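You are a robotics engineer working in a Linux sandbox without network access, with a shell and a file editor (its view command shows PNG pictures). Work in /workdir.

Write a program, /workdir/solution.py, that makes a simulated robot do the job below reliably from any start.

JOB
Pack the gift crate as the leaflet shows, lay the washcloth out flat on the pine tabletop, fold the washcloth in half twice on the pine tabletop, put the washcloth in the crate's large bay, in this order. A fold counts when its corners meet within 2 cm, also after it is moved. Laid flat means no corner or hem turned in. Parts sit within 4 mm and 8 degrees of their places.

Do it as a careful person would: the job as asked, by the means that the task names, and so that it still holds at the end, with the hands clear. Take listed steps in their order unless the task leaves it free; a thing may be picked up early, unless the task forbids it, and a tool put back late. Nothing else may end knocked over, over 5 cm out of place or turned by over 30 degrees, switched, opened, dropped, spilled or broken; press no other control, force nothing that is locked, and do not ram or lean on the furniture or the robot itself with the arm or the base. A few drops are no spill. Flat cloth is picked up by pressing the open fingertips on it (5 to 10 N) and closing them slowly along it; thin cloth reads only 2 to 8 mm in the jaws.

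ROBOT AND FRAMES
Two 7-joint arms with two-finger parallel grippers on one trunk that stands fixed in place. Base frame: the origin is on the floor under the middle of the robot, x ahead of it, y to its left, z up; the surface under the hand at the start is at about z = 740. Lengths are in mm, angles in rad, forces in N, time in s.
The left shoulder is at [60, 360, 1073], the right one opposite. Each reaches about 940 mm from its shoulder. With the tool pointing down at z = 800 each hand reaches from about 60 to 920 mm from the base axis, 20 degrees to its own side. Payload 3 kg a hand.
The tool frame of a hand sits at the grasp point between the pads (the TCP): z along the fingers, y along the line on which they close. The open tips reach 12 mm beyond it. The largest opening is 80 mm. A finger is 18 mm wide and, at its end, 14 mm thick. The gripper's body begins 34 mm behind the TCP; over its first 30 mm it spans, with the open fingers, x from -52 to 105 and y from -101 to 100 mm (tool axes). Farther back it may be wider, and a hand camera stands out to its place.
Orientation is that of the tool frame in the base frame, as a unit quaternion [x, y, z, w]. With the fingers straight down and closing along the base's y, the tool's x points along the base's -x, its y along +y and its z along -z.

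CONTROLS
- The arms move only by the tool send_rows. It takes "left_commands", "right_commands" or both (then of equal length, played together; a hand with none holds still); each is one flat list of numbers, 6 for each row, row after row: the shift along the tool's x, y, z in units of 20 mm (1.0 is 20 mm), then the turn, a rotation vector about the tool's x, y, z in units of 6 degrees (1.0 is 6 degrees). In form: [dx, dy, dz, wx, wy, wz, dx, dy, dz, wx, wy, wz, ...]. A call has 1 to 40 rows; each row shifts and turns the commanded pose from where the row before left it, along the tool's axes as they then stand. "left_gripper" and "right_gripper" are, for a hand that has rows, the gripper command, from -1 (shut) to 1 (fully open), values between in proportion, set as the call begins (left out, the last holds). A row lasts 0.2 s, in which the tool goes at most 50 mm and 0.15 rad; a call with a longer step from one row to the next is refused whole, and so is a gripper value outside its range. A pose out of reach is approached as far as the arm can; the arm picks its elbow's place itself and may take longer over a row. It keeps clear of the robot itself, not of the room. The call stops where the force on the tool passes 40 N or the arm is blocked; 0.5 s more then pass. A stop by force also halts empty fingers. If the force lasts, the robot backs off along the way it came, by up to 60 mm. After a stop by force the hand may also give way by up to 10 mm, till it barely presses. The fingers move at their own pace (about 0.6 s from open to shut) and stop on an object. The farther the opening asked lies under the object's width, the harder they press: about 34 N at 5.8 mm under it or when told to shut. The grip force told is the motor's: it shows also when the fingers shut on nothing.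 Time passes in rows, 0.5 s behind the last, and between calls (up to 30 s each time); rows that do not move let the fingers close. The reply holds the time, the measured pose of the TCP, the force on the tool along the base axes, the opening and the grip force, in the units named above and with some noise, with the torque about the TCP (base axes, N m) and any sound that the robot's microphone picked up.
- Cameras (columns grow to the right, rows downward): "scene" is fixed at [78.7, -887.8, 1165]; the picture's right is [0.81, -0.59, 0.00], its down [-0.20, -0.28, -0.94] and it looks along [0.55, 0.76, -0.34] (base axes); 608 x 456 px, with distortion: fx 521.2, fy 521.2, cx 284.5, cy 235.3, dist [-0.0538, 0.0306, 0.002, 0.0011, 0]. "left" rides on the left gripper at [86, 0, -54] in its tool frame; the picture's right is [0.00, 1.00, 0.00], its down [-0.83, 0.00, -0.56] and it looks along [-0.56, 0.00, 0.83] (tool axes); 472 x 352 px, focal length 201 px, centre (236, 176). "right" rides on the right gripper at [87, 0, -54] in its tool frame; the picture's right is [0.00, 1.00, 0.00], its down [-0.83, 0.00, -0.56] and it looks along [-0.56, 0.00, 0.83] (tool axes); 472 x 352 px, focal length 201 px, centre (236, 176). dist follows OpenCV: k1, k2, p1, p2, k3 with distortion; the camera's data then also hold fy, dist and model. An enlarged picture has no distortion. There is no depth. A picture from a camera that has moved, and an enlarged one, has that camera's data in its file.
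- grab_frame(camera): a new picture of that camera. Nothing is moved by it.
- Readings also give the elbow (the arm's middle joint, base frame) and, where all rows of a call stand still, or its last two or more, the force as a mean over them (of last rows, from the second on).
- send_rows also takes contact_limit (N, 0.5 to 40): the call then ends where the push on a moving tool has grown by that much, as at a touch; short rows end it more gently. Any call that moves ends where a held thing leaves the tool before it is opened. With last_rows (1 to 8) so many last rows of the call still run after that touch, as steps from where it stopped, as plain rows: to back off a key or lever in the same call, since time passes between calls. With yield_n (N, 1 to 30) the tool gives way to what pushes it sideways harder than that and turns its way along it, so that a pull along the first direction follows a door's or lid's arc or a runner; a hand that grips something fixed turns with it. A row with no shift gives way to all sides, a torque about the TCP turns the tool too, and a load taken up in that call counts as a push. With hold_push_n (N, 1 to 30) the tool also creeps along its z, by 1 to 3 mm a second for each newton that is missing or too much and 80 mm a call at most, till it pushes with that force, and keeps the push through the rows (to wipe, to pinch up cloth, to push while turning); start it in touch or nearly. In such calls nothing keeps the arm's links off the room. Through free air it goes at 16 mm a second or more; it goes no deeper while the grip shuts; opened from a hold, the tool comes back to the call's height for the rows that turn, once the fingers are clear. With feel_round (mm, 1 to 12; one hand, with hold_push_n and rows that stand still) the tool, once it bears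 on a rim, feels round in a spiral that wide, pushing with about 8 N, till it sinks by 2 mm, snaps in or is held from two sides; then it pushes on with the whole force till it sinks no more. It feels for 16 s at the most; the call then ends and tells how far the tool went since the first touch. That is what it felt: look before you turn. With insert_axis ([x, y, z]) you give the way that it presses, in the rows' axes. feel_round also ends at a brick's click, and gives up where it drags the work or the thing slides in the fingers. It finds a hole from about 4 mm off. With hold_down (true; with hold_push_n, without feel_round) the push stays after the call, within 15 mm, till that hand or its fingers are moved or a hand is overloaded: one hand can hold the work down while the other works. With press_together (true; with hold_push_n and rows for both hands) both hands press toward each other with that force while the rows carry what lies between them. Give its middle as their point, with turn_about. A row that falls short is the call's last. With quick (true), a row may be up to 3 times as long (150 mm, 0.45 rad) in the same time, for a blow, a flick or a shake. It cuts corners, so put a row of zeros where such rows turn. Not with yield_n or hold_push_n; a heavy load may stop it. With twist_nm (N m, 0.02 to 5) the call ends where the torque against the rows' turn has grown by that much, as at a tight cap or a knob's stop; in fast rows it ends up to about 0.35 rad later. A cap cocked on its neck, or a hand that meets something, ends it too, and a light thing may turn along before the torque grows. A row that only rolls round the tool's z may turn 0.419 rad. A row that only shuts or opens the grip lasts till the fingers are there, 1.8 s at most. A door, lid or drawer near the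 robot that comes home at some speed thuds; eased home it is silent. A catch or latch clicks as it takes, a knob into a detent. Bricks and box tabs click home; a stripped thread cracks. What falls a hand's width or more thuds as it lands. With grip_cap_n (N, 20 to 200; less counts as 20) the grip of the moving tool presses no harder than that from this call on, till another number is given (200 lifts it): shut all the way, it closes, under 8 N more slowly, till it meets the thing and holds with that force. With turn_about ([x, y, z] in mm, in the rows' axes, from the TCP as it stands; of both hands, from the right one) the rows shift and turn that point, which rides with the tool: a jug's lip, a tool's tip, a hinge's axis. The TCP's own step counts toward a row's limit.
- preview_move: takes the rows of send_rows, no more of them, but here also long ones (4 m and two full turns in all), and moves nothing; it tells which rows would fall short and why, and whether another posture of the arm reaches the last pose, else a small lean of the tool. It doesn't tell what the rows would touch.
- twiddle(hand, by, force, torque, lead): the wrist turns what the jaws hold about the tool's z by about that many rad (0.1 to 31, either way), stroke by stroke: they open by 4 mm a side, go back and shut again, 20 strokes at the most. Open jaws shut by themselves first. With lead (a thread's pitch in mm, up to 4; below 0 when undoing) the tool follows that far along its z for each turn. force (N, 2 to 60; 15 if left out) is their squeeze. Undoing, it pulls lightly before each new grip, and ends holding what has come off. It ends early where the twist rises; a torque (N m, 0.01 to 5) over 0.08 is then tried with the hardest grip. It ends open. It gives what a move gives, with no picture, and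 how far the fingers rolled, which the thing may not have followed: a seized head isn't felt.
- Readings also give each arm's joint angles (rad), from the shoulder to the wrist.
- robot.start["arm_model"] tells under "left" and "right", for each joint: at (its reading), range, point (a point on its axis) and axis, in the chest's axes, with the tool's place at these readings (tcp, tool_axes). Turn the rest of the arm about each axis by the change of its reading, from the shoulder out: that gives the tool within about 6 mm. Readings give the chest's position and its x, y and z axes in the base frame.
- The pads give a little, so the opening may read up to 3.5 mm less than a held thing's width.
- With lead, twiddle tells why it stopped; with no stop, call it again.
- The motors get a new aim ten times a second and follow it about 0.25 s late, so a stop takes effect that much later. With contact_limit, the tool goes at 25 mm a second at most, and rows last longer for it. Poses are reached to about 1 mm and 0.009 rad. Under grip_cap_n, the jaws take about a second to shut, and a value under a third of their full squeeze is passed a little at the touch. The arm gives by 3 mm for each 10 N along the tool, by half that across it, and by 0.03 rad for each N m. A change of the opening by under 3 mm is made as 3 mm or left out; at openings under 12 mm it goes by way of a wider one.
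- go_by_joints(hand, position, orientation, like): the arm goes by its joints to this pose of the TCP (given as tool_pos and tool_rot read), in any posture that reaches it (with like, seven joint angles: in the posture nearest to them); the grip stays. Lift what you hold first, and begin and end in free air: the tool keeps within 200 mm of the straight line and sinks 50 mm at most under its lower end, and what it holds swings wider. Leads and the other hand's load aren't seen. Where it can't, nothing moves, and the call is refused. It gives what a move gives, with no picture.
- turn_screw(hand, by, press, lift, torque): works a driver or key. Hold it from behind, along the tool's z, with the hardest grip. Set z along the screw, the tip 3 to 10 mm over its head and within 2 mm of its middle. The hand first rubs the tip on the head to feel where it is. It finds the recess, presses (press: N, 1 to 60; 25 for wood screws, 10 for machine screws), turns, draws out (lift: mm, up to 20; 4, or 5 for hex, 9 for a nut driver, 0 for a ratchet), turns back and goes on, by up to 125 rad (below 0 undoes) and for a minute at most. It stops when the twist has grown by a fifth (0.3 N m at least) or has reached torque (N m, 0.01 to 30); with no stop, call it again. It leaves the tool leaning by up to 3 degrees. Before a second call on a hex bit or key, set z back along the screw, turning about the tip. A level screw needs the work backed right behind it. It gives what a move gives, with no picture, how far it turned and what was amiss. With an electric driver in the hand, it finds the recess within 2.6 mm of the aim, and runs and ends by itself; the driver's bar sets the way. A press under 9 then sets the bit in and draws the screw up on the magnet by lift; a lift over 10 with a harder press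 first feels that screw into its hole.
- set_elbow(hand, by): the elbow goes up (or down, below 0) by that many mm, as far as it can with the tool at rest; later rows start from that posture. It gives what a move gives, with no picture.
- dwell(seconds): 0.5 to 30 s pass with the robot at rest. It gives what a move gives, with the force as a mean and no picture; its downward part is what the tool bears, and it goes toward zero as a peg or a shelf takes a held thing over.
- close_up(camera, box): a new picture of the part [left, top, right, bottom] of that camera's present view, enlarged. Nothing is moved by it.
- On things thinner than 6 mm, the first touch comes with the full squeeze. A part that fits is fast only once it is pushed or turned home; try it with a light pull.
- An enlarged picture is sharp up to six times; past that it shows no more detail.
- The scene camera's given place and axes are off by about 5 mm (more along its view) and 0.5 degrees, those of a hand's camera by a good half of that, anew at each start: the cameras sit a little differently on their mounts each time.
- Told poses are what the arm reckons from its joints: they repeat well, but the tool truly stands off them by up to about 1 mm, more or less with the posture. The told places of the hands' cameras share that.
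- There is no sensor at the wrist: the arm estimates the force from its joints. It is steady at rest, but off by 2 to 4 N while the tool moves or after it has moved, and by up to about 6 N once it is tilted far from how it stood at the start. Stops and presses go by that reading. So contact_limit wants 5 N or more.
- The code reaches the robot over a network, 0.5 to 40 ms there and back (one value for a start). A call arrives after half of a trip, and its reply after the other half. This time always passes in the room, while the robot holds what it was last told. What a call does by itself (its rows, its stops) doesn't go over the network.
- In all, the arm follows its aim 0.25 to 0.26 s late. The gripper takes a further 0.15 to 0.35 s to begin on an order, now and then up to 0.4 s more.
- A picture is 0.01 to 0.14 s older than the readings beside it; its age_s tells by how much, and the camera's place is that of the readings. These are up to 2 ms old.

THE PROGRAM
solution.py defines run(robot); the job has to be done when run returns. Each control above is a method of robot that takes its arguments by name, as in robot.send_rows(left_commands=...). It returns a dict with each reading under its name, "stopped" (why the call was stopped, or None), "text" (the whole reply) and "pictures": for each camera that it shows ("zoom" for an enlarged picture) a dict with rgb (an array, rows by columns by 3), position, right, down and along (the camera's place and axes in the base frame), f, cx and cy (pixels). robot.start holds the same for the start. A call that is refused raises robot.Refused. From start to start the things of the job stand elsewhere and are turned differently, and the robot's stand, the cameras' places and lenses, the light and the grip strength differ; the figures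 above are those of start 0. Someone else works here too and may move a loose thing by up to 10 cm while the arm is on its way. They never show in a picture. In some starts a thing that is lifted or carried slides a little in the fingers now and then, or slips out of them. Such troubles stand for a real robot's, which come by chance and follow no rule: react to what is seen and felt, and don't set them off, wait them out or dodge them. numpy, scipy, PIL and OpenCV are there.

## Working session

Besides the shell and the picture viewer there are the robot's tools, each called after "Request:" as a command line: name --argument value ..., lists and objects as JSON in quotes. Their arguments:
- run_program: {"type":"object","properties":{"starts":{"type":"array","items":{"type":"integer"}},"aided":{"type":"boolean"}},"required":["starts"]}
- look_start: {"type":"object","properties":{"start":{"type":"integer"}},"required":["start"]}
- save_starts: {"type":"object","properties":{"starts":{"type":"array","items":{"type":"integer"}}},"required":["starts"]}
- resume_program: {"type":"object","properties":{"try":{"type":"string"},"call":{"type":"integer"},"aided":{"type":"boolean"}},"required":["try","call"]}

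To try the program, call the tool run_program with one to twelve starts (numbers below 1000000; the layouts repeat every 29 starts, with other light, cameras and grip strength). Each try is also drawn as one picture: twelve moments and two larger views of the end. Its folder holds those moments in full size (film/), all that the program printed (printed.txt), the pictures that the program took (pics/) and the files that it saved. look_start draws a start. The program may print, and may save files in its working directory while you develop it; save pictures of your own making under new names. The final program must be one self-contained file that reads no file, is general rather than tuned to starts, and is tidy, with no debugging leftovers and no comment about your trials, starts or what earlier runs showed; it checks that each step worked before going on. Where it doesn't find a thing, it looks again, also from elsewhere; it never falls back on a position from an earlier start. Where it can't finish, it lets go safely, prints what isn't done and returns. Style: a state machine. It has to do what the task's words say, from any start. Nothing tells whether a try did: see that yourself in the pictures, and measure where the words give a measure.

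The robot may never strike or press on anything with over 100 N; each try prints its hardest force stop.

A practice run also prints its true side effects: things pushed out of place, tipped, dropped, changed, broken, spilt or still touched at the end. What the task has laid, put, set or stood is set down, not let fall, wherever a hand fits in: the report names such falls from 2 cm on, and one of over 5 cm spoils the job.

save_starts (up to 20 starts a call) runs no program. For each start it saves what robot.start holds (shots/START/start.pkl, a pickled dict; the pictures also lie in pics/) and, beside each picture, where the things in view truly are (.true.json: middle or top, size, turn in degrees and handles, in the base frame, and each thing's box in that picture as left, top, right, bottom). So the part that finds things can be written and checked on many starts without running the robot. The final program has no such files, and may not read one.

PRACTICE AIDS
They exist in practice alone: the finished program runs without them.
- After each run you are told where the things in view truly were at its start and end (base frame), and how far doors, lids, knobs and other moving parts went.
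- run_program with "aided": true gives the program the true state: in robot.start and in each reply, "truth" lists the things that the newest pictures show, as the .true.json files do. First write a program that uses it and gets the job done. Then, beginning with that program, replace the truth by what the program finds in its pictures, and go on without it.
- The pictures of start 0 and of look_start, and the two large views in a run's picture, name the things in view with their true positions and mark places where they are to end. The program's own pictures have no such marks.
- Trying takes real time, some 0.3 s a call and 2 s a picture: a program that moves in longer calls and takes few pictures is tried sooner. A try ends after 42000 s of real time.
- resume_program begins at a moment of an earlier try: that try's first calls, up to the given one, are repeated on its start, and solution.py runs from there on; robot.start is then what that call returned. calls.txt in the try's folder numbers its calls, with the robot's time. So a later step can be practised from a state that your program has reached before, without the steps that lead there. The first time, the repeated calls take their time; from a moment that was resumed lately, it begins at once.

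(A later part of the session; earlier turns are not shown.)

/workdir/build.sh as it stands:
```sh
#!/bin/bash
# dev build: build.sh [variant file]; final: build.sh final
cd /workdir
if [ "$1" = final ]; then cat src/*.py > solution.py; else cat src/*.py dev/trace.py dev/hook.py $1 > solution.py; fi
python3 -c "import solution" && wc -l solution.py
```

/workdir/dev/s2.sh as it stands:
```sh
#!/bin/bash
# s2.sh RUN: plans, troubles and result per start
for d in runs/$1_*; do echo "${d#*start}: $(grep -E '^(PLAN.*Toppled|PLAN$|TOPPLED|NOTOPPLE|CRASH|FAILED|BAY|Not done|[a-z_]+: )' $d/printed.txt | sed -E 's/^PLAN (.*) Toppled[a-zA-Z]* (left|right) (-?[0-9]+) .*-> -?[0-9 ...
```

Request:
run_program --starts '[310,311,241,258,306,307,251,274]' --aided true

```text
start 310: the program ran to its end; ended at 360 s after 182 calls; force stops 0; side effects: none; picture: runs/042_start310/film.png
truly, at the start (base frame, mm): crate divider middle [663.0, -287.0, 771.0], turned -6.0 degrees; bubble bath bottle middle [560.0, -464.0, 782.0], turned -176.0 degrees; lip balm middle [799.0, -423.0, 769.0], turned -144.0 degrees; guest soap middle [756.0, -442.0, 760.0], turned 94.0 degrees; gift ball middle [496.0, -437.0, 765.0], turned -81.0 degrees; gift ball middle [693.0, -361.0, 765.0], turned 157.0 degrees; gift ball middle [592.0, -367.0, 765.0], turned -123.0 degrees; washcloth middle [627.0, 188.0, 759.0], its own corners [[599.0, 282.0, 743.0], [563.0, 175.0, 743.0], [728.0, 41.0, 743.0], [714.0, 265.0, 744.0]], 38% lying open; pine tabletop top [748.0, -60.0, 740.0], turned -90.0 degrees; crate's large bay top [592.0, -125.0, 745.0], turned -90.0 degrees; pine gift crate middle [656.0, -125.0, 760.0], turned -90.0 degrees; divider rest middle [663.0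, -287.0, 749.0], turned -96.0 degrees
truly, at the end (base frame, mm): crate divider middle [688.0, -129.0, 772.0], turned -91.0 degrees; bubble bath bottle middle [785.0, -65.0, 806.0], turned -179.0 degrees; lip balm middle [785.0, -114.0, 793.0], turned -145.0 degrees; guest soap middle [783.0, -182.0, 784.0], turned 89.0 degrees; gift ball middle [725.0, -67.0, 789.0], turned -44.0 degrees; gift ball middle [723.0, -130.0, 789.0], turned 157.0 degrees; gift ball middle [722.0, -192.0, 789.0], turned -168.0 degrees; washcloth middle [627.0, 188.0, 759.0], its own corners [[599.0, 282.0, 743.0], [563.0, 175.0, 743.0], [728.0, 41.0, 743.0], [714.0, 265.0, 744.0]], 38% lying open; pine tabletop top [748.0, -60.0, 740.0], turned -90.0 degrees; crate's large bay top [592.0, -129.0, 745.0], turned -91.0 degrees
truly, parts that move: light switch rocker turns from -7 (shut) to 7 (open) degrees: 7 at the start, 7 to 7 on the way, 7 at the end
ws pink ball 0.99
  #181 t357.7 R[12] [420.3,-558.7,1041.2] y19.9 l[0.1,-0.3] F[-0.2,-1.5,2.2] g80.0 
  #182 t360.2 R[0] [420.1,-558.4,1041.3] y20.0 l[0.0,-0.2] F[-0.4,-1.1,1.1] g80.0 hand=right position=[420.3,-558.7,1041.2] like=[-0.944,-0.393,0.45,2.55,0.0,0.972,-0.75] orientation=[-0.173,0.985,-0.003,0.0]
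Not done: lay the washcloth flat, fold it once, fold it twice, put it in the bay
CPU 49

start 311: the program ran to its end; ended at 366 s after 178 calls; force stops 0; side effects: none; picture: runs/042_start311/film.png
truly, at the start (base frame, mm): crate divider middle [698.0, -173.0, 771.0], turned 3.0 degrees; bubble bath bottle middle [743.0, -251.0, 782.0], turned 89.0 degrees; lip balm middle [683.0, -350.0, 769.0], turned 87.0 degrees; guest soap middle [750.0, -326.0, 760.0], turned -20.0 degrees; gift ball middle [586.0, -357.0, 765.0], turned 97.0 degrees; gift ball middle [542.0, -185.0, 765.0], turned -24.0 degrees; gift ball middle [643.0, -276.0, 765.0], turned 36.0 degrees; washcloth middle [645.0, 293.0, 761.0], its own corners [[677.0, 384.0, 743.0], [592.0, 316.0, 743.0], [641.0, 119.0, 747.0], [760.0, 308.0, 744.0]], 33% lying open; pine tabletop top [798.0, 40.0, 740.0], turned -90.0 degrees; crate's large bay top [642.0, -25.0, 745.0], turned -90.0 degrees; divider rest middle [698.0, -173.0, 749.0], turned -87.0 degrees; pine gift crate middle [706.0, -25.0, 760.0], turned -90.0 degrees
truly, at the end (base frame, mm): crate divider middle [737.0, -27.0, 772.0], turned 91.0 degrees; bubble bath bottle middle [831.0, 40.0, 806.0], turned 155.0 degrees; lip balm middle [833.0, -11.0, 793.0], turned -108.0 degrees; guest soap middle [834.0, -79.0, 784.0], turned -89.0 degrees; gift ball middle [773.0, 35.0, 789.0], turned 98.0 degrees; gift ball middle [772.0, -28.0, 789.0], turned -97.0 degrees; gift ball middle [774.0, -90.0, 789.0], turned 82.0 degrees; washcloth middle [645.0, 293.0, 761.0], its own corners [[677.0, 384.0, 743.0], [592.0, 316.0, 743.0], [641.0, 119.0, 747.0], [760.0, 308.0, 744.0]], 33% lying open; crate's large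 bay top [640.0, -29.0, 745.0], turned -89.0 degrees
truly, parts that move: light switch rocker turns from -7 (shut) to 7 (open) degrees: 7 at the start, 7 to 7 on the way, 7 at the end
ink ball 1.0
  #177 t363.3 R[14] [420.8,-559.8,1039.8] y20.0 l[0.0,0.0] F[1.4,1.3,2.3] g79.8 
  #178 t365.5 R[0] [420.7,-559.8,1039.5] y20.0 l[0.0,0.0] F[0.7,1.5,2.4] g79.8 hand=right position=[420.8,-559.8,1039.8] like=[-0.9510000000000001,-0.375,0.45,2.548,0.0,0.967,-0.81] orientation=[-0.174,0.985,0.0,0.0]
Not done: lay the washcloth flat, fold it once, fold it twice, put it in the bay
CPU 43

start 241: the program ran to its end; ended at 362 s after 184 calls; force stops 0; side effects: none; picture: runs/042_start241/film.png
truly, at the start (base frame, mm): crate divider middle [622.0, -169.0, 771.0], turned 0.0 degrees; bubble bath bottle middle [630.0, -266.0, 782.0], turned -10.0 degrees; lip balm middle [794.0, -242.0, 769.0], turned -160.0 degrees; guest soap middle [676.0, -326.0, 760.0], turned 5.0 degrees; gift ball middle [519.0, -344.0, 765.0], turned -90.0 degrees; gift ball middle [717.0, -261.0, 765.0], turned -46.0 degrees; gift ball middle [535.0, -274.0, 765.0], turned 160.0 degrees; washcloth middle [608.0, 291.0, 759.0], its own corners [[622.0, 379.0, 743.0], [547.0, 304.0, 743.0], [641.0, 116.0, 743.0], [710.0, 320.0, 744.0]], 37% lying open; pine tabletop top [748.0, 40.0, 740.0], turned -90.0 degrees; crate's large bay top [592.0, -25.0, 745.0], turned -90.0 degrees; divider rest middle [622.0, -169.0, 749.0], turned -90.0 degrees; pine gift crate middle [656.0, -25.0, 760.0], turned -90.0 degrees; leaflet middle [936.0, -157.0, 873.0], turned -90.0 degrees
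truly, at the end (base frame, mm): crate divider middle [688.0, -31.0, 772.0], turned 90.0 degrees; bubble bath bottle middle [784.0, 33.0, 806.0], turned -55.0 degrees; lip balm middle [786.0, -16.0, 793.0], turned -146.0 degrees; guest soap middle [785.0, -84.0, 784.0], turned -90.0 degrees; gift ball middle [725.0, 31.0, 789.0], turned -60.0 degrees; gift ball middle [724.0, -32.0, 789.0], turned -47.0 degrees; gift ball middle [723.0, -95.0, 789.0], turned -156.0 degrees; washcloth middle [608.0, 291.0, 759.0], its own corners [[622.0, 379.0, 743.0], [547.0, 304.0, 743.0], [641.0, 116.0, 743.0], [710.0, 320.0, 744.0]], 37% lying open; crate's large bay top [592.0, -31.0, 745.0], turned -90.0 degrees
truly, parts that move: light switch rocker turns from -7 (shut) to 7 (open) degrees: 7 at the start, 7 to 7 on the way, 7 at the end
 pink ball 1.0
  #183 t359.2 R[14] [421.0,-559.1,1039.3] y19.9 l[-0.1,0.1] F[-0.6,0.6,-0.8] g80.1 
  #184 t361.9 R[0] [421.0,-558.7,1039.3] y20.0 l[0.1,0.0] F[-0.6,0.7,-0.1] g80.1 hand=right position=[421.0,-559.1,1039.3] like=[-0.931,-0.438,0.45,2.541,0.0,0.998,-0.635] orientation=[-0.173,0.985,0.001,-0.001]
Not done: lay the washcloth flat, fold it once, fold it twice, put it in the bay
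CPU 49

start 258: the program ran to its end; ended at 274 s after 143 calls; force stops 0; side effects: none; picture: runs/042_start258/film.png
truly, at the start (base frame, mm): crate divider middle [693.0, -230.0, 771.0], turned -13.0 degrees; bubble bath bottle middle [626.0, -370.0, 782.0], turned -130.0 degrees; lip balm middle [653.0, -311.0, 769.0], turned -19.0 degrees; guest soap middle [742.0, -395.0, 760.0], turned -30.0 degrees; gift ball middle [536.0, -235.0, 765.0], turned 140.0 degrees; gift ball middle [832.0, -374.0, 765.0], turned -114.0 degrees; gift ball middle [730.0, -314.0, 765.0], turned 15.0 degrees; washcloth middle [724.0, 243.0, 759.0], its own corners [[770.0, 329.0, 743.0], [668.0, 266.0, 743.0], [742.0, 73.0, 743.0], [835.0, 242.0, 743.0]], 35% lying open; pine tabletop top [798.0, -10.0, 740.0], turned -90.0 degrees; crate's large bay top [642.0, -75.0, 745.0], turned -90.0 degrees; divider rest middle [693.0, -230.0, 749.0], turned -103.0 degrees; pine gift crate middle [706.0, -75.0, 760.0], turned -90.0 degrees; leaflet middle [982.0, -200.0, 873.0], turned -90.0 degrees
truly, at the end (base frame, mm): crate divider middle [740.0, -79.0, 772.0], turned -90.0 degrees; bubble bath bottle middle [835.0, -12.0, 806.0], turned -85.0 degrees; lip balm middle [835.0, -62.0, 793.0], turned 56.0 degrees; guest soap middle [836.0, -131.0, 784.0], turned 90.0 degrees; gift ball middle [775.0, -15.0, 789.0], turned -9.0 degrees; gift ball middle [775.0, -80.0, 789.0], turned -116.0 degrees; gift ball middle [777.0, -142.0, 789.0], turned 16.0 degrees; washcloth middle [724.0, 243.0, 759.0], its own corners [[770.0, 329.0, 743.0], [668.0, 266.0, 743.0], [742.0, 73.0, 743.0], [835.0, 242.0, 743.0]], 35% lying open; pine tabletop top [798.0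, -10.0, 740.0], turned -90.0 degrees; crate's large bay top [643.0, -79.0, 745.0], turned -90.0 degrees
pink ball 1.0
  #142 t271.7 R[14] [421.8,-560.2,1041.1] y20.0 l[-0.1,-0.1] F[-1.0,0.6,0.9] g80.1 
  #143 t274.1 R[0] [421.9,-560.0,1041.4] y19.9 l[-0.1,0.1] F[-0.4,1.2,1.9] g80.1 hand=right position=[421.8,-560.2,1041.1] like=[-0.946,-0.384,0.45,2.543,0.0,0.976,-0.761] orientation=[-0.174,0.985,-0.001,-0.001]
Not done: lay the washcloth flat, fold it once, fold it twice, put it in the bay
CPU 36

start 306: the program ran to its end; ended at 449 s after 226 calls; force stops 0; side effects: none; picture: runs/042_start306/film.png
truly, at the start (base frame, mm): crate divider middle [623.0, -223.0, 771.0], turned 1.0 degrees; bubble bath bottle middle [657.0, -386.0, 782.0], turned -54.0 degrees; lip balm middle [713.0, -326.0, 769.0], turned -30.0 degrees; guest soap middle [631.0, -312.0, 760.0], turned -115.0 degrees; gift ball middle [450.0, -240.0, 765.0], turned 12.0 degrees; gift ball middle [543.0, -363.0, 765.0], turned 12.0 degrees; gift ball middle [462.0, -327.0, 765.0], turned 21.0 degrees; washcloth middle [574.0, 224.0, 759.0], its own corners [[586.0, 319.0, 743.0], [512.0, 237.0, 743.0], [606.0, 49.0, 743.0], [682.0, 254.0, 746.0]], 37% lying open; pine tabletop top [698.0, -10.0, 740.0], turned -90.0 degrees; crate's large bay top [542.0, -75.0, 745.0], turned -90.0 degrees; divider rest middle [623.0, -223.0, 749.0], turned -89.0 degrees; pine gift crate middle [606.0, -75.0, 760.0], turned -90.0 degrees; leaflet middle [882.0, -200.0, 873.0], turned -90.0 degrees
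truly, at the end (base frame, mm): crate divider middle [637.0, -80.0, 772.0], turned 90.0 degrees; bubble bath bottle middle [735.0, -15.0, 806.0], turned -54.0 degrees; lip balm middle [734.0, -64.0, 793.0], turned -30.0 degrees; guest soap middle [733.0, -132.0, 784.0], turned -90.0 degrees; gift ball middle [674.0, -17.0, 789.0], turned -142.0 degrees; gift ball middle [672.0, -80.0, 789.0], turned -93.0 degrees; gift ball middle [673.0, -143.0, 789.0], turned 22.0 degrees; washcloth middle [574.0, 224.0, 759.0], its own corners [[586.0, 319.0, 743.0], [512.0, 237.0, 743.0], [606.0, 49.0, 743.0], [682.0, 254.0, 746.0]], 37% lying open; pine tabletop top [698.0, -10.0, 740.0], turned -90.0 degrees; crate's large bay top [541.0, -80.0, 745.0], turned -90.0 degrees
truly, parts that move: light switch rocker turns from -7 (shut) to 7 (open) degrees: 7 at the start, 7 to 7 on the way, 7 at the end
s pink ball 0.99
  #225 t446.4 R[13] [421.2,-559.8,1039.1] y20.0 l[-0.1,0.3] F[-1.3,-0.1,-0.2] g79.9 
  #226 t448.9 R[0] [421.2,-559.7,1039.2] y20.1 l[-0.1,0.5] F[-0.4,0.0,0.5] g79.9 hand=right position=[421.2,-559.8,1039.1] like=[-0.948,-0.382,0.45,2.545,0.0,0.974,-0.763] orientation=[-0.174,0.985,0.003,0.0]
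Not done: lay the washcloth flat, fold it once, fold it twice, put it in the bay
CPU 86

start 307: the program ran to its end; ended at 433 s after 213 calls; force stops 0; side effects: none; picture: runs/042_start307/film.png
truly, at the start (base frame, mm): crate divider middle [648.0, -135.0, 771.0], turned 0.0 degrees; bubble bath bottle middle [492.0, -120.0, 782.0], turned 166.0 degrees; lip balm middle [469.0, -240.0, 769.0], turned -8.0 degrees; guest soap middle [775.0, -225.0, 760.0], turned -158.0 degrees; gift ball middle [534.0, -292.0, 765.0], turned -165.0 degrees; gift ball middle [688.0, -262.0, 765.0], turned 90.0 degrees; gift ball middle [579.0, -207.0, 765.0], turned -136.0 degrees; washcloth middle [667.0, 382.0, 758.0], its own corners [[654.0, 479.0, 743.0], [603.0, 389.0, 743.0], [716.0, 218.0, 743.0], [765.0, 442.0, 745.0]], 37% lying open; pine tabletop top [748.0, 90.0, 740.0], turned -90.0 degrees; crate's large bay top [591.0, 25.0, 745.0], turned -90.0 degrees; divider rest middle [648.0, -135.0, 749.0], turned -90.0 degrees; pine gift crate middle [656.0, 25.0, 760.0], turned -90.0 degrees; leaflet middle [932.0, -100.0, 873.0], turned -90.0 degrees
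truly, at the end (base frame, mm): crate divider middle [688.0, 22.0, 772.0], turned 90.0 degrees; bubble bath bottle middle [783.0, 86.0, 806.0], turned 150.0 degrees; lip balm middle [783.0, 38.0, 793.0], turned 67.0 degrees; guest soap middle [783.0, -30.0, 784.0], turned -90.0 degrees; gift ball middle [724.0, 85.0, 789.0], turned -29.0 degrees; gift ball middle [724.0, 22.0, 789.0], turned 105.0 degrees; gift ball middle [725.0, -42.0, 789.0], turned -106.0 degrees; washcloth middle [667.0, 382.0, 758.0], its own corners [[654.0, 479.0, 743.0], [603.0, 389.0, 743.0], [716.0, 218.0, 743.0], [765.0, 442.0, 745.0]], 37% lying open; crate's large bay top [591.0, 21.0, 745.0], turned -90.0 degrees
truly, parts that move: light switch rocker turns from -7 (shut) to 7 (open) degrees: 7 at the start, 7 to 7 on the way, 7 at the end
ws pink ball 1.0
  #212 t431.0 R[15] [420.3,-559.7,1040.4] y19.9 l[0.1,-0.1] F[-1.2,0.6,-0.8] g80.0 
  #213 t433.3 R[0] [419.8,-559.7,1040.3] y19.9 l[0.2,0.0] F[-1.0,2.3,1.2] g80.0 hand=right position=[420.3,-559.7,1040.4] like=[-0.948,-0.387,0.45,2.55,0.0,0.969,-0.768] orientation=[-0.173,0.985,-0.001,0.001]
Not done: lay the washcloth flat, fold it once, fold it twice, put it in the bay
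CPU 81

start 251: the program ran to its end; ended at 284 s after 152 calls; force stops 0; side effects: none; picture: runs/042_start251/film.png
truly, at the start (base frame, mm): crate divider middle [555.0, -279.0, 771.0], turned 2.0 degrees; bubble bath bottle middle [670.0, -378.0, 782.0], turned -34.0 degrees; lip balm middle [590.0, -462.0, 769.0], turned -118.0 degrees; guest soap middle [591.0, -394.0, 760.0], turned -118.0 degrees; gift ball middle [406.0, -326.0, 765.0], turned -111.0 degrees; gift ball middle [513.0, -360.0, 765.0], turned -90.0 degrees; gift ball middle [427.0, -423.0, 765.0], turned 38.0 degrees; washcloth middle [569.0, 198.0, 759.0], its own corners [[593.0, 291.0, 743.0], [508.0, 222.0, 743.0], [576.0, 22.0, 743.0], [677.0, 213.0, 743.0]], 37% lying open; pine tabletop top [648.0, -60.0, 740.0], turned -90.0 degrees; crate's large bay top [492.0, -125.0, 745.0], turned -90.0 degrees; divider rest middle [555.0, -279.0, 749.0], turned -88.0 degrees; pine gift crate middle [556.0, -125.0, 760.0], turned -90.0 degrees
truly, at the end (base frame, mm): crate divider middle [589.0, -130.0, 772.0], turned 90.0 degrees; bubble bath bottle middle [685.0, -64.0, 806.0], turned -48.0 degrees; lip balm middle [685.0, -115.0, 793.0], turned -118.0 degrees; guest soap middle [685.0, -183.0, 784.0], turned 90.0 degrees; gift ball middle [626.0, -68.0, 789.0], turned -47.0 degrees; gift ball middle [626.0, -131.0, 789.0], turned 42.0 degrees; gift ball middle [624.0, -194.0, 789.0], turned 34.0 degrees; washcloth middle [569.0, 198.0, 759.0], its own corners [[593.0, 291.0, 743.0], [508.0, 222.0, 743.0], [576.0, 22.0, 743.0], [677.0, 213.0, 743.0]], 37% lying open; pine tabletop top [648.0, -60.0, 740.0], turned -90.0 degrees; crate's large bay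 top [493.0, -131.0, 745.0], turned -90.0 degrees; divider rest middle [555.0, -279.0, 749.0], turned -88.0 degrees
truly, parts that move: light switch rocker turns from -7 (shut) to 7 (open) degrees: 7 at the start, 7 to 7 on the way, 7 at the end
all 1.0
  #151 t282.0 R[11] [421.5,-559.9,1040.5] y20.1 l[0.2,0.0] F[0.9,0.4,-1.5] g79.5 
  #152 t284.2 R[0] [421.5,-560.2,1040.7] y20.1 l[0.2,0.0] F[-0.1,0.4,0.1] g79.5 hand=right position=[421.5,-559.9,1040.5] like=[-0.9490000000000001,-0.379,0.45,2.548,0.0,0.967,-0.801] orientation=[-0.175,0.985,0.0,0.002]
Not done: lay the washcloth flat, fold it once, fold it twice, put it in the bay
CPU 40

start 274: the program ran to its end; ended at 299 s after 157 calls; force stops 0; side effects: none; picture: runs/042_start274/film.png
truly, at the start (base frame, mm): crate divider middle [709.0, -217.0, 771.0], turned 1.0 degrees; bubble bath bottle middle [548.0, -234.0, 782.0], turned 6.0 degrees; lip balm middle [466.0, -395.0, 769.0], turned -38.0 degrees; guest soap middle [538.0, -307.0, 760.0], turned -90.0 degrees; gift ball middle [523.0, -393.0, 765.0], turned -84.0 degrees; gift ball middle [758.0, -309.0, 765.0], turned 123.0 degrees; gift ball middle [475.0, -242.0, 765.0], turned -166.0 degrees; washcloth middle [716.0, 263.0, 760.0], its own corners [[741.0, 346.0, 743.0], [657.0, 281.0, 744.0], [731.0, 89.0, 743.0], [823.0, 279.0, 743.0]], 36% lying open; pine tabletop top [748.0, -10.0, 740.0], turned -90.0 degrees; crate's large bay top [592.0, -75.0, 745.0], turned -90.0 degrees; divider rest middle [709.0, -217.0, 749.0], turned -89.0 degrees; pine gift crate middle [656.0, -75.0, 760.0], turned -90.0 degrees; leaflet middle [932.0, -200.0, 873.0], turned -90.0 degrees
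truly, at the end (base frame, mm): crate divider middle [689.0, -81.0, 772.0], turned 90.0 degrees; bubble bath bottle middle [785.0, -15.0, 806.0], turned 36.0 degrees; lip balm middle [786.0, -64.0, 793.0], turned -157.0 degrees; guest soap middle [785.0, -133.0, 784.0], turned 90.0 degrees; gift ball middle [726.0, -19.0, 789.0], turned -53.0 degrees; gift ball middle [724.0, -82.0, 789.0], turned 122.0 degrees; gift ball middle [725.0, -145.0, 789.0], turned -136.0 degrees; washcloth middle [716.0, 263.0, 760.0], its own corners [[741.0, 346.0, 743.0], [657.0, 281.0, 744.0], [731.0, 89.0, 743.0], [823.0, 279.0, 743.0]], 36% lying open; pine tabletop top [748.0, -10.0, 740.0], turned -90.0 degrees; crate's large bay top [593.0, -81.0, 745.0], turned -90.0 degrees
truly, parts that move: light switch rocker turns from -7 (shut) to 7 (open) degrees: 7 at the start, 7 to 7 on the way, 7 at the end
[ 726.5 -145.2    0.1   24. ] [ 726.5 -145.8    0.1   24. ] 0.72
  shows green ball 1.0
  shows green ball 1.0
  meas pink ball [726.3 -19.2   0.1  24. ] [726.9 -20.1   0.1  24. ] 0.65
  shows pink ball 1.0
  shows pink ball 1.0
  #157 t298.6 R[13] [421.7,-561.5,1040.8] y20.2 l[0.2,0.3] F[0.4,0.5,-0.1] g79.5 
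Not done: lay the washcloth flat, fold it once, fold it twice, put it in the bay
CPU 38
```

```bash
cd /workdir; dev/s2.sh 042; ./build.sh final; awk 'length>120' solution.py | head; python3 dev/dry.py 0 15 | tail -4
```

```text
241: top soap|T(soap 20>-60)|Not done: lay|
251: NOTOPPLE soap 55|Not done: lay|
258: NOTOPPLE soap 55|Not done: lay|
274: NOTOPPLE soap 55|Not done: lay|
306: top soap|T(soap -25>-25)|T(soap -50>30)|Not done: lay|
307: top soap|T(soap 0>0)|pick: the soap is not where it was|T(soap -20>-20)|T(soap -50>30)|Not done: lay|
310: top soap|T(soap 25>-60)|Not done: lay|
311: FAILED SLIP|Not done: lay|
2332 solution.py
0 [648.5 -10. ] The job is done.
   t374 cpu14 l[400 105 760] l[0 0] -9 | l[506 -32 796] l[  0 -44] -12
15 [797.5 140. ] The job is done.
   t453 cpu21 
```

```bash
cd /workdir && cp solution.py tmp/sol_043.py && rm -rf tmp/src_043 && cp -r src tmp/src_043; ls runs | sed 's/.*start//' | sort -n | uniq | tail -12 | tr '\n' ' '
```

```text
310 311 312 313 314 315 316 317 318 319 320 338 
```

Request:
run_program --starts '[321,322,323,324,325,326,327,328,329,330,331,332]'

```text
start 321: the program ran to its end; ended at 488 s after 238 calls; force stops 0; side effects: none; picture: runs/043_start321/film.png
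truly, at the start (base frame, mm): crate divider middle [647.0, -170.0, 771.0], turned 1.0 degrees; bubble bath bottle middle [792.0, -260.0, 782.0], turned 146.0 degrees; lip balm middle [718.0, -333.0, 769.0], turned 89.0 degrees; guest soap middle [709.0, -268.0, 760.0], turned 25.0 degrees; gift ball middle [494.0, -235.0, 765.0], turned -117.0 degrees; gift ball middle [583.0, -364.0, 765.0], turned -78.0 degrees; gift ball middle [509.0, -315.0, 765.0], turned 4.0 degrees; washcloth middle [645.0, 304.0, 759.0], its own corners [[634.0, 399.0, 743.0], [580.0, 305.0, 743.0], [721.0, 145.0, 743.0], [745.0, 359.0, 746.0]], 37% lying open; pine tabletop top [748.0, 40.0, 740.0], turned -90.0 degrees; crate's large bay top [592.0, -25.0, 745.0], turned -90.0 degrees; divider rest middle [647.0, -170.0, 749.0], turned -89.0 degrees; pine gift crate middle [656.0, -25.0, 760.0], turned -90.0 degrees; leaflet middle [932.0, -150.0, 873.0], turned -90.0 degrees
truly, at the end (base frame, mm): crate divider middle [686.0, -30.0, 772.0], turned 90.0 degrees; bubble bath bottle middle [782.0, 37.0, 806.0], turned -154.0 degrees; lip balm middle [783.0, -13.0, 793.0], turned 60.0 degrees; guest soap middle [783.0, -81.0, 784.0], turned 90.0 degrees; gift ball middle [721.0, 35.0, 789.0], turned 18.0 degrees; gift ball middle [722.0, -30.0, 789.0], turned 177.0 degrees; gift ball middle [721.0, -93.0, 789.0], turned 4.0 degrees; washcloth middle [592.0, -33.0, 758.0], its own corners [[663.0, 34.0, 754.0], [664.0, 34.0, 760.0], [655.0, 34.0, 766.0], [661.0, 34.0, 749.0]], 27% lying open; pine tabletop top [748.0, 40.0, 740.0], turned -90.0 degrees; crate's large bay top [590.0, -29.0, 745.0], turned -90.0 degrees
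truly, parts that move: light switch rocker turns from -7 (shut) to 7 (open) degrees: 7 at the start, 7 to 7 on the way, 7 at the end
spread: the right hand has no proper hold of the washcloth
The job is done.

start 322: the program ran to its end; ended at 495 s after 237 calls; force stops 0; side effects: none; picture: runs/043_start322/film.png
truly, at the start (base frame, mm): crate divider middle [529.0, -230.0, 771.0], turned -7.0 degrees; bubble bath bottle middle [531.0, -342.0, 782.0], turned -22.0 degrees; lip balm middle [394.0, -315.0, 769.0], turned -159.0 degrees; guest soap middle [633.0, -303.0, 760.0], turned -127.0 degrees; gift ball middle [382.0, -388.0, 765.0], turned -42.0 degrees; gift ball middle [607.0, -390.0, 765.0], turned 98.0 degrees; gift ball middle [460.0, -297.0, 765.0], turned -177.0 degrees; washcloth middle [537.0, 279.0, 758.0], its own corners [[522.0, 375.0, 743.0], [474.0, 275.0, 743.0], [621.0, 121.0, 743.0], [629.0, 342.0, 744.0]], 37% lying open; pine tabletop top [648.0, -10.0, 740.0], turned -90.0 degrees; crate's large bay top [492.0, -75.0, 745.0], turned -90.0 degrees; pine gift crate middle [556.0, -75.0, 760.0], turned -90.0 degrees; divider rest middle [529.0, -230.0, 749.0], turned -97.0 degrees; leaflet middle [832.0, -200.0, 873.0], turned -90.0 degrees
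truly, at the end (base frame, mm): crate divider middle [589.0, -79.0, 772.0], turned 90.0 degrees; bubble bath bottle middle [686.0, -13.0, 806.0], turned -22.0 degrees; lip balm middle [686.0, -63.0, 793.0], turned -159.0 degrees; guest soap middle [685.0, -131.0, 784.0], turned -90.0 degrees; gift ball middle [626.0, -16.0, 789.0], turned 2.0 degrees; gift ball middle [623.0, -80.0, 789.0], turned 52.0 degrees; gift ball middle [625.0, -143.0, 789.0], turned 153.0 degrees; washcloth middle [491.0, -83.0, 758.0], its own corners [[563.0, -18.0, 755.0], [566.0, -17.0, 760.0], [558.0, -16.0, 767.0], [561.0, -20.0, 749.0]], 26% lying open; pine tabletop top [648.0, -10.0, 740.0], turned -90.0 degrees; crate's large bay top [492.0, -79.0, 745.0], turned -90.0 degrees
truly, parts that move: light switch rocker turns from -7 (shut) to 7 (open) degrees: 7 at the start, 7 to 7 on the way, 7 at the end
spread: the right hand has no proper hold of the washcloth
The job is done.

start 323: the program ran to its end; ended at 447 s after 219 calls; force stops 0; side effects: none; picture: runs/043_start323/film.png
truly, at the start (base frame, mm): crate divider middle [553.0, -228.0, 771.0], turned -1.0 degrees; bubble bath bottle middle [568.0, -406.0, 782.0], turned 153.0 degrees; lip balm middle [635.0, -381.0, 769.0], turned -91.0 degrees; guest soap middle [701.0, -270.0, 760.0], turned 30.0 degrees; gift ball middle [498.0, -303.0, 765.0], turned 121.0 degrees; gift ball middle [741.0, -337.0, 765.0], turned 0.0 degrees; gift ball middle [604.0, -318.0, 765.0], turned 65.0 degrees; washcloth middle [600.0, 254.0, 759.0], its own corners [[618.0, 344.0, 743.0], [537.0, 273.0, 743.0], [628.0, 81.0, 743.0], [710.0, 279.0, 744.0]], 37% lying open; pine tabletop top [698.0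, -10.0, 740.0], turned -90.0 degrees; crate's large bay top [542.0, -75.0, 745.0], turned -90.0 degrees; divider rest middle [553.0, -228.0, 749.0], turned -91.0 degrees; pine gift crate middle [606.0, -75.0, 760.0], turned -90.0 degrees
truly, at the end (base frame, mm): crate divider middle [639.0, -77.0, 772.0], turned -90.0 degrees; bubble bath bottle middle [737.0, -11.0, 806.0], turned 153.0 degrees; lip balm middle [735.0, -62.0, 793.0], turned -76.0 degrees; guest soap middle [735.0, -129.0, 784.0], turned -90.0 degrees; gift ball middle [676.0, -14.0, 789.0], turned 151.0 degrees; gift ball middle [676.0, -77.0, 789.0], turned 0.0 degrees; gift ball middle [676.0, -141.0, 789.0], turned 64.0 degrees; washcloth middle [547.0, -77.0, 758.0], its own corners [[617.0, -6.0, 754.0], [621.0, -11.0, 758.0], [610.0, -9.0, 765.0], [614.0, -8.0, 749.0]], 26% lying open; pine tabletop top [698.0, -10.0, 740.0], turned -90.0 degrees; crate's large bay top [543.0, -77.0, 745.0], turned -90.0 degrees
truly, parts that move: light switch rocker turns from -7 (shut) to 7 (open) degrees: 7 at the start, 7 to 7 on the way, 7 at the end
The job is done.

start 324: the program ran to its end; ended at 476 s after 235 calls; force stops 0; side effects: none; picture: runs/043_start324/film.png
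truly, at the start (base frame, mm): crate divider middle [604.0, -137.0, 771.0], turned -4.0 degrees; bubble bath bottle middle [545.0, -300.0, 782.0], turned 22.0 degrees; lip balm middle [567.0, -235.0, 769.0], turned -47.0 degrees; guest soap middle [626.0, -233.0, 760.0], turned -128.0 degrees; gift ball middle [450.0, -268.0, 765.0], turned 36.0 degrees; gift ball middle [732.0, -239.0, 765.0], turned 100.0 degrees; gift ball middle [444.0, -142.0, 765.0], turned 90.0 degrees; washcloth middle [586.0, 372.0, 759.0], its own corners [[573.0, 469.0, 744.0], [524.0, 377.0, 743.0], [639.0, 209.0, 743.0], [686.0, 432.0, 747.0]], 36% lying open; pine tabletop top [698.0, 90.0, 740.0], turned -90.0 degrees; crate's large bay top [541.0, 25.0, 745.0], turned -90.0 degrees; divider rest middle [604.0, -137.0, 749.0], turned -94.0 degrees; leaflet middle [882.0, -100.0, 873.0], turned -90.0 degrees; light switch rocker middle [984.0, -280.0, 1193.0], turned to 7.0 degrees (shut -7.0, open 7.0); pine gift crate middle [606.0, 25.0, 760.0], turned -90.0 degrees
truly, at the end (base frame, mm): crate divider middle [638.0, 19.0, 772.0], turned -90.0 degrees; bubble bath bottle middle [734.0, 84.0, 806.0], turned 127.0 degrees; lip balm middle [734.0, 34.0, 793.0], turned 28.0 degrees; guest soap middle [734.0, -33.0, 784.0], turned 89.0 degrees; gift ball middle [674.0, 82.0, 789.0], turned 66.0 degrees; gift ball middle [675.0, 19.0, 789.0], turned 115.0 degrees; gift ball middle [673.0, -44.0, 789.0], turned 103.0 degrees; washcloth middle [544.0, 20.0, 758.0], its own corners [[616.0, 86.0, 754.0], [619.0, 85.0, 760.0], [611.0, 86.0, 766.0], [613.0, 86.0, 749.0]], 28% lying open; pine tabletop top [698.0, 90.0, 740.0], turned -90.0 degrees; crate's large bay top [542.0,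 20.0, 745.0], turned -90.0 degrees
truly, parts that move: light switch rocker turns from -7 (shut) to 7 (open) degrees: 7 at the start, 7 to 7 on the way, 7 at the end
The job is done.

start 325: the program ran to its end; ended at 461 s after 229 calls; force stops 0; side effects: none; picture: runs/043_start325/film.png
truly, at the start (base frame, mm): crate divider middle [588.0, -225.0, 771.0], turned 2.0 degrees; bubble bath bottle middle [566.0, -405.0, 782.0], turned -175.0 degrees; lip balm middle [635.0, -278.0, 769.0], turned -152.0 degrees; guest soap middle [719.0, -307.0, 760.0], turned -4.0 degrees; gift ball middle [554.0, -333.0, 765.0], turned 156.0 degrees; gift ball middle [734.0, -370.0, 765.0], turned -154.0 degrees; gift ball middle [448.0, -305.0, 765.0], turned -110.0 degrees; washcloth middle [593.0, 240.0, 759.0], its own corners [[577.0, 329.0, 743.0], [529.0, 234.0, 743.0], [681.0, 88.0, 743.0], [686.0, 300.0, 743.0]], 36% lying open; pine tabletop top [698.0, -10.0, 740.0], turned -90.0 degrees; crate's large bay top [542.0, -75.0, 745.0], turned -90.0 degrees; divider rest middle [588.0, -225.0, 749.0], turned -88.0 degrees; pine gift crate middle [606.0, -75.0, 760.0], turned -90.0 degrees; leaflet middle [882.0, -200.0, 873.0], turned -90.0 degrees; light switch rocker middle [984.0, -380.0, 1193.0], turned to 7.0 degrees (shut -7.0, open 7.0)
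truly, at the end (base frame, mm): crate divider middle [639.0, -82.0, 772.0], turned 90.0 degrees; bubble bath bottle middle [737.0, -15.0, 806.0], turned -175.0 degrees; lip balm middle [736.0, -65.0, 793.0], turned -153.0 degrees; guest soap middle [734.0, -133.0, 784.0], turned -90.0 degrees; gift ball middle [677.0, -18.0, 789.0], turned -158.0 degrees; gift ball middle [676.0, -81.0, 789.0], turned -139.0 degrees; gift ball middle [675.0, -144.0, 789.0], turned -124.0 degrees; washcloth middle [545.0, -85.0, 758.0], its own corners [[619.0, -20.0, 754.0], [620.0, -19.0, 760.0], [612.0, -17.0, 766.0], [616.0, -20.0, 749.0]], 27% lying open; pine tabletop top [698.0, -10.0, 740.0], turned -90.0 degrees; crate's large bay top [543.0, -82.0, 745.0], turned -90.0 degrees
truly, parts that move: light switch rocker turns from -7 (shut) to 7 (open) degrees: 7 at the start, 7 to 7 on the way, 7 at the end
The job is done.

start 326: the program ran to its end; ended at 476 s after 236 calls; force stops 0; side effects: none; picture: runs/043_start326/film.png
truly, at the start (base frame, mm): crate divider middle [646.0, -138.0, 771.0], turned -11.0 degrees; bubble bath bottle middle [522.0, -307.0, 782.0], turned 178.0 degrees; lip balm middle [492.0, -204.0, 769.0], turned 136.0 degrees; guest soap middle [470.0, -142.0, 760.0], turned -84.0 degrees; gift ball middle [444.0, -311.0, 765.0], turned 55.0 degrees; gift ball middle [731.0, -242.0, 765.0], turned 9.0 degrees; gift ball middle [592.0, -257.0, 765.0], turned -121.0 degrees; washcloth middle [574.0, 333.0, 759.0], its own corners [[591.0, 427.0, 743.0], [513.0, 348.0, 743.0], [600.0, 157.0, 743.0], [680.0, 362.0, 744.0]], 37% lying open; pine tabletop top [698.0, 90.0, 740.0], turned -90.0 degrees; crate's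 large bay top [542.0, 25.0, 745.0], turned -90.0 degrees; divider rest middle [646.0, -138.0, 749.0], turned -101.0 degrees; pine gift crate middle [606.0, 25.0, 760.0], turned -90.0 degrees; leaflet middle [882.0, -100.0, 873.0], turned -90.0 degrees
truly, at the end (base frame, mm): crate divider middle [638.0, 22.0, 772.0], turned -90.0 degrees; bubble bath bottle middle [736.0, 88.0, 806.0], turned -63.0 degrees; lip balm middle [736.0, 37.0, 793.0], turned -180.0 degrees; guest soap middle [736.0, -31.0, 784.0], turned -90.0 degrees; gift ball middle [675.0, 85.0, 789.0], turned 85.0 degrees; gift ball middle [676.0, 22.0, 789.0], turned 39.0 degrees; gift ball middle [673.0, -41.0, 789.0], turned -120.0 degrees; washcloth middle [543.0, 19.0, 758.0], its own corners [[616.0, 84.0, 754.0], [616.0, 87.0, 760.0], [606.0, 87.0, 766.0], [614.0, 83.0, 749.0]], 27% lying open; pine tabletop top [698.0, 90.0, 740.0], turned -90.0 degrees; crate's large bay top [542.0, 21.0, 745.0], turned -90.0 degrees
truly, parts that move: light switch rocker turns from -7 (shut) to 7 (open) degrees: 7 at the start, 7 to 7 on the way, 7 at the end
The job is done.

start 327: the program ran to its end; ended at 485 s after 239 calls; force stops 0; side effects: none; picture: runs/043_start327/film.png
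truly, at the start (base frame, mm): crate divider middle [578.0, -180.0, 771.0], turned -9.0 degrees; bubble bath bottle middle [554.0, -353.0, 782.0], turned -114.0 degrees; lip balm middle [723.0, -159.0, 769.0], turned -63.0 degrees; guest soap middle [643.0, -287.0, 760.0], turned 142.0 degrees; gift ball middle [741.0, -301.0, 765.0], turned -163.0 degrees; gift ball middle [554.0, -285.0, 765.0], turned -175.0 degrees; gift ball middle [453.0, -286.0, 765.0], turned 162.0 degrees; washcloth middle [683.0, 290.0, 759.0], its own corners [[698.0, 384.0, 743.0], [621.0, 304.0, 743.0], [711.0, 113.0, 743.0], [789.0, 320.0, 745.0]], 37% lying open; pine tabletop top [748.0, 40.0, 740.0], turned -90.0 degrees; crate's large bay top [592.0, -25.0, 745.0], turned -90.0 degrees; divider rest middle [578.0, -180.0, 749.0], turned -99.0 degrees; pine gift crate middle [656.0, -25.0, 760.0], turned -90.0 degrees
truly, at the end (base frame, mm): crate divider middle [689.0, -28.0, 772.0], turned -90.0 degrees; bubble bath bottle middle [784.0, 37.0, 806.0], turned -143.0 degrees; lip balm middle [786.0, -12.0, 793.0], turned -138.0 degrees; guest soap middle [785.0, -80.0, 784.0], turned -90.0 degrees; gift ball middle [724.0, 33.0, 789.0], turned -134.0 degrees; gift ball middle [724.0, -29.0, 789.0], turned 65.0 degrees; gift ball middle [725.0, -91.0, 789.0], turned 163.0 degrees; washcloth middle [596.0, -32.0, 758.0], its own corners [[664.0, 39.0, 754.0], [670.0, 34.0, 758.0], [661.0, 35.0, 765.0], [663.0, 36.0, 749.0]], 27% lying open; pine tabletop top [748.0, 40.0, 740.0], turned -90.0 degrees; crate's large bay top [592.0, -28.0, 745.0], turned -90.0 degrees
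truly, parts that move: light switch rocker turns from -7 (shut) to 7 (open) degrees: 7 at the start, 7 to 7 on the way, 7 at the end
pick: the divider is not firmly in the jaws
The job is done.

start 328: the program ran to its end; ended at 431 s after 215 calls; force stops 0; side effects: none; picture: runs/043_start328/film.png
truly, at the start (base frame, mm): crate divider middle [622.0, -170.0, 771.0], turned 0.0 degrees; bubble bath bottle middle [630.0, -267.0, 782.0], turned -10.0 degrees; lip balm middle [794.0, -243.0, 769.0], turned -160.0 degrees; guest soap middle [676.0, -326.0, 760.0], turned 4.0 degrees; gift ball middle [519.0, -344.0, 765.0], turned -90.0 degrees; gift ball middle [717.0, -262.0, 765.0], turned -46.0 degrees; gift ball middle [535.0, -274.0, 765.0], turned 160.0 degrees; washcloth middle [608.0, 291.0, 759.0], its own corners [[622.0, 378.0, 743.0], [547.0, 304.0, 743.0], [641.0, 116.0, 743.0], [710.0, 320.0, 744.0]], 37% lying open; pine tabletop top [748.0, 40.0, 740.0], turned -90.0 degrees; crate's large bay top [592.0, -25.0, 745.0], turned -90.0 degrees; divider rest middle [622.0, -170.0, 749.0], turned -90.0 degrees; pine gift crate middle [656.0, -25.0, 760.0], turned -90.0 degrees
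truly, at the end (base frame, mm): crate divider middle [688.0, -30.0, 772.0], turned 90.0 degrees; bubble bath bottle middle [786.0, 33.0, 806.0], turned -55.0 degrees; lip balm middle [785.0, -15.0, 793.0], turned -146.0 degrees; guest soap middle [784.0, -84.0, 784.0], turned 90.0 degrees; gift ball middle [725.0, 32.0, 789.0], turned -60.0 degrees; gift ball middle [725.0, -32.0, 789.0], turned -46.0 degrees; gift ball middle [723.0, -94.0, 789.0], turned -155.0 degrees; washcloth middle [594.0, -31.0, 758.0], its own corners [[664.0, 38.0, 754.0], [668.0, 35.0, 759.0], [658.0, 36.0, 766.0], [663.0, 36.0, 749.0]], 28% lying open; pine tabletop top [748.0, 40.0, 740.0], turned -90.0 degrees; crate's large bay top [592.0, -31.0, 745.0], turned -90.0 degrees
truly, parts that move: light switch rocker turns from -7 (shut) to 7 (open) degrees: 7 at the start, 7 to 7 on the way, 7 at the end
The job is done.

start 329: the program ran to its end; ended at 463 s after 231 calls; force stops 0; side effects: none; picture: runs/043_start329/film.png
truly, at the start (base frame, mm): crate divider middle [581.0, -177.0, 771.0], turned -2.0 degrees; bubble bath bottle middle [695.0, -345.0, 782.0], turned 84.0 degrees; lip balm middle [737.0, -166.0, 769.0], turned -31.0 degrees; guest soap middle [575.0, -342.0, 760.0], turned 121.0 degrees; gift ball middle [487.0, -269.0, 765.0], turned 138.0 degrees; gift ball middle [619.0, -262.0, 765.0], turned -113.0 degrees; gift ball middle [435.0, -188.0, 765.0], turned -128.0 degrees; washcloth middle [620.0, 304.0, 760.0], its own corners [[668.0, 399.0, 743.0], [573.0, 339.0, 743.0], [583.0, 138.0, 743.0], [733.0, 281.0, 744.0]], 36% lying open; pine tabletop top [698.0, 40.0, 740.0], turned -90.0 degrees; crate's large bay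 top [542.0, -25.0, 745.0], turned -90.0 degrees; divider rest middle [581.0, -177.0, 749.0], turned -92.0 degrees; pine gift crate middle [606.0, -25.0, 760.0], turned -90.0 degrees; leaflet middle [882.0, -150.0, 873.0], turned -90.0 degrees; light switch rocker middle [984.0, -330.0, 1193.0], turned to 7.0 degrees (shut -7.0, open 7.0)
truly, at the end (base frame, mm): crate divider middle [638.0, -29.0, 772.0], turned -90.0 degrees; bubble bath bottle middle [734.0, 38.0, 806.0], turned 84.0 degrees; lip balm middle [735.0, -14.0, 793.0], turned -17.0 degrees; guest soap middle [733.0, -80.0, 784.0], turned 90.0 degrees; gift ball middle [675.0, 35.0, 789.0], turned -88.0 degrees; gift ball middle [673.0, -28.0, 789.0], turned -53.0 degrees; gift ball middle [674.0, -92.0, 789.0], turned -114.0 degrees; washcloth middle [544.0, -31.0, 760.0], its own corners [[611.0, 40.0, 754.0], [613.0, 38.0, 760.0], [613.0, 36.0, 766.0], [609.0, 39.0, 749.0]], 26% lying open; pine tabletop top [698.0, 40.0, 740.0], turned -90.0 degrees; crate's large bay top [541.0, -28.0, 745.0], turned -90.0 degrees
truly, parts that move: light switch rocker turns from -7 (shut) to 7 (open) degrees: 7 at the start, 7 to 7 on the way, 7 at the end
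The job is done.

start 330: the program ran to its end; ended at 450 s after 217 calls; force stops 0; side effects: none; picture: runs/043_start330/film.png
truly, at the start (base frame, mm): crate divider middle [621.0, -168.0, 771.0], turned 0.0 degrees; bubble bath bottle middle [548.0, -231.0, 782.0], turned 125.0 degrees; lip balm middle [632.0, -339.0, 769.0], turned 169.0 degrees; guest soap middle [562.0, -342.0, 760.0], turned -136.0 degrees; gift ball middle [673.0, -269.0, 765.0], turned -64.0 degrees; gift ball middle [414.0, -214.0, 765.0], turned 108.0 degrees; gift ball middle [491.0, -298.0, 765.0], turned -89.0 degrees; washcloth middle [568.0, 300.0, 759.0], its own corners [[618.0, 395.0, 743.0], [520.0, 337.0, 743.0], [531.0, 135.0, 743.0], [684.0, 276.0, 744.0]], 35% lying open; pine tabletop top [698.0, 40.0, 740.0], turned -90.0 degrees; crate's large bay top [542.0, -25.0, 745.0], turned -90.0 degrees; divider rest middle [621.0, -168.0, 749.0], turned -90.0 degrees; leaflet middle [882.0, -150.0, 873.0], turned -90.0 degrees; pine gift crate middle [606.0, -25.0, 760.0], turned -90.0 degrees; light switch rocker middle [984.0, -330.0, 1193.0], turned to 7.0 degrees (shut -7.0, open 7.0)
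truly, at the end (base frame, mm): crate divider middle [639.0, -31.0, 772.0], turned 90.0 degrees; bubble bath bottle middle [736.0, 34.0, 806.0], turned 140.0 degrees; lip balm middle [735.0, -16.0, 793.0], turned 170.0 degrees; guest soap middle [735.0, -84.0, 784.0], turned -90.0 degrees; gift ball middle [676.0, 31.0, 789.0], turned 42.0 degrees; gift ball middle [675.0, -31.0, 789.0], turned -147.0 degrees; gift ball middle [676.0, -95.0, 789.0], turned -89.0 degrees; washcloth middle [548.0, -33.0, 758.0], its own corners [[621.0, 32.0, 754.0], [623.0, 31.0, 760.0], [617.0, 33.0, 766.0], [618.0, 31.0, 749.0]], 26% lying open; pine tabletop top [698.0, 40.0, 740.0], turned -90.0 degrees; crate's large bay top [543.0, -32.0, 745.0], turned -90.0 degrees
truly, parts that move: light switch rocker turns from -7 (shut) to 7 (open) degrees: 7 at the start, 7 to 7 on the way, 7 at the end
The job is done.

start 331: the program ran to its end; ended at 445 s after 217 calls; force stops 0; side effects: none; picture: runs/043_start331/film.png
truly, at the start (base frame, mm): crate divider middle [568.0, -225.0, 771.0], turned -1.0 degrees; bubble bath bottle middle [624.0, -306.0, 782.0], turned 64.0 degrees; lip balm middle [700.0, -259.0, 769.0], turned 155.0 degrees; guest soap middle [643.0, -392.0, 760.0], turned -131.0 degrees; gift ball middle [394.0, -367.0, 765.0], turned -89.0 degrees; gift ball middle [505.0, -313.0, 765.0], turned -57.0 degrees; gift ball middle [410.0, -291.0, 765.0], turned -54.0 degrees; washcloth middle [515.0, 276.0, 759.0], its own corners [[533.0, 366.0, 743.0], [453.0, 290.0, 743.0], [540.0, 103.0, 743.0], [623.0, 309.0, 745.0]], 36% lying open; pine tabletop top [648.0, -10.0, 740.0], turned -90.0 degrees; crate's large bay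 top [492.0, -75.0, 745.0], turned -90.0 degrees; divider rest middle [568.0, -225.0, 749.0], turned -91.0 degrees; pine gift crate middle [556.0, -75.0, 760.0], turned -90.0 degrees; leaflet middle [832.0, -200.0, 873.0], turned -90.0 degrees
truly, at the end (base frame, mm): crate divider middle [589.0, -80.0, 772.0], turned -90.0 degrees; bubble bath bottle middle [685.0, -15.0, 806.0], turned 63.0 degrees; lip balm middle [686.0, -66.0, 793.0], turned 154.0 degrees; guest soap middle [684.0, -134.0, 784.0], turned -90.0 degrees; gift ball middle [624.0, -19.0, 789.0], turned -45.0 degrees; gift ball middle [624.0, -81.0, 789.0], turned 166.0 degrees; gift ball middle [623.0, -145.0, 789.0], turned -155.0 degrees; washcloth middle [496.0, -82.0, 758.0], its own corners [[566.0, -12.0, 754.0], [569.0, -11.0, 760.0], [556.0, -14.0, 766.0], [562.0, -13.0, 749.0]], 29% lying open; pine tabletop top [648.0, -10.0, 740.0], turned -90.0 degrees; crate's large bay top [492.0, -80.0, 745.0], turned -90.0 degrees
The job is done.

start 332: the program ran to its end; ended at 489 s after 245 calls; force stops 0; side effects: none; picture: runs/043_start332/film.png
truly, at the start (base frame, mm): crate divider middle [709.0, -217.0, 771.0], turned 1.0 degrees; bubble bath bottle middle [548.0, -234.0, 782.0], turned 6.0 degrees; lip balm middle [466.0, -395.0, 769.0], turned -38.0 degrees; guest soap middle [538.0, -307.0, 760.0], turned -90.0 degrees; gift ball middle [523.0, -393.0, 765.0], turned -84.0 degrees; gift ball middle [758.0, -309.0, 765.0], turned 123.0 degrees; gift ball middle [475.0, -242.0, 765.0], turned -166.0 degrees; washcloth middle [716.0, 263.0, 760.0], its own corners [[741.0, 346.0, 743.0], [657.0, 281.0, 744.0], [731.0, 89.0, 743.0], [823.0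, 279.0, 743.0]], 36% lying open; pine tabletop top [748.0, -10.0, 740.0], turned -90.0 degrees; crate's large bay top [592.0, -75.0, 745.0], turned -90.0 degrees; divider rest middle [709.0, -217.0, 749.0], turned -89.0 degrees; pine gift crate middle [656.0, -75.0, 760.0], turned -90.0 degrees
truly, at the end (base frame, mm): crate divider middle [689.0, -80.0, 772.0], turned 90.0 degrees; bubble bath bottle middle [787.0, -14.0, 806.0], turned 36.0 degrees; lip balm middle [785.0, -64.0, 793.0], turned -156.0 degrees; guest soap middle [786.0, -132.0, 784.0], turned 90.0 degrees; gift ball middle [727.0, -17.0, 789.0], turned -54.0 degrees; gift ball middle [725.0, -81.0, 789.0], turned 123.0 degrees; gift ball middle [725.0, -143.0, 789.0], turned -136.0 degrees; washcloth middle [595.0, -83.0, 759.0], its own corners [[665.0, -13.0, 754.0], [669.0, -19.0, 759.0], [662.0, -16.0, 765.0], [662.0, -14.0, 749.0]], 27% lying open; pine tabletop top [748.0, -10.0, 740.0], turned -90.0 degrees; crate's large bay top [593.0, -80.0, 745.0], turned -90.0 degrees
truly, parts that move: light switch rocker turns from -7 (shut) to 7 (open) degrees: 7 at the start, 7 to 7 on the way, 7 at the end
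The job is done.
```

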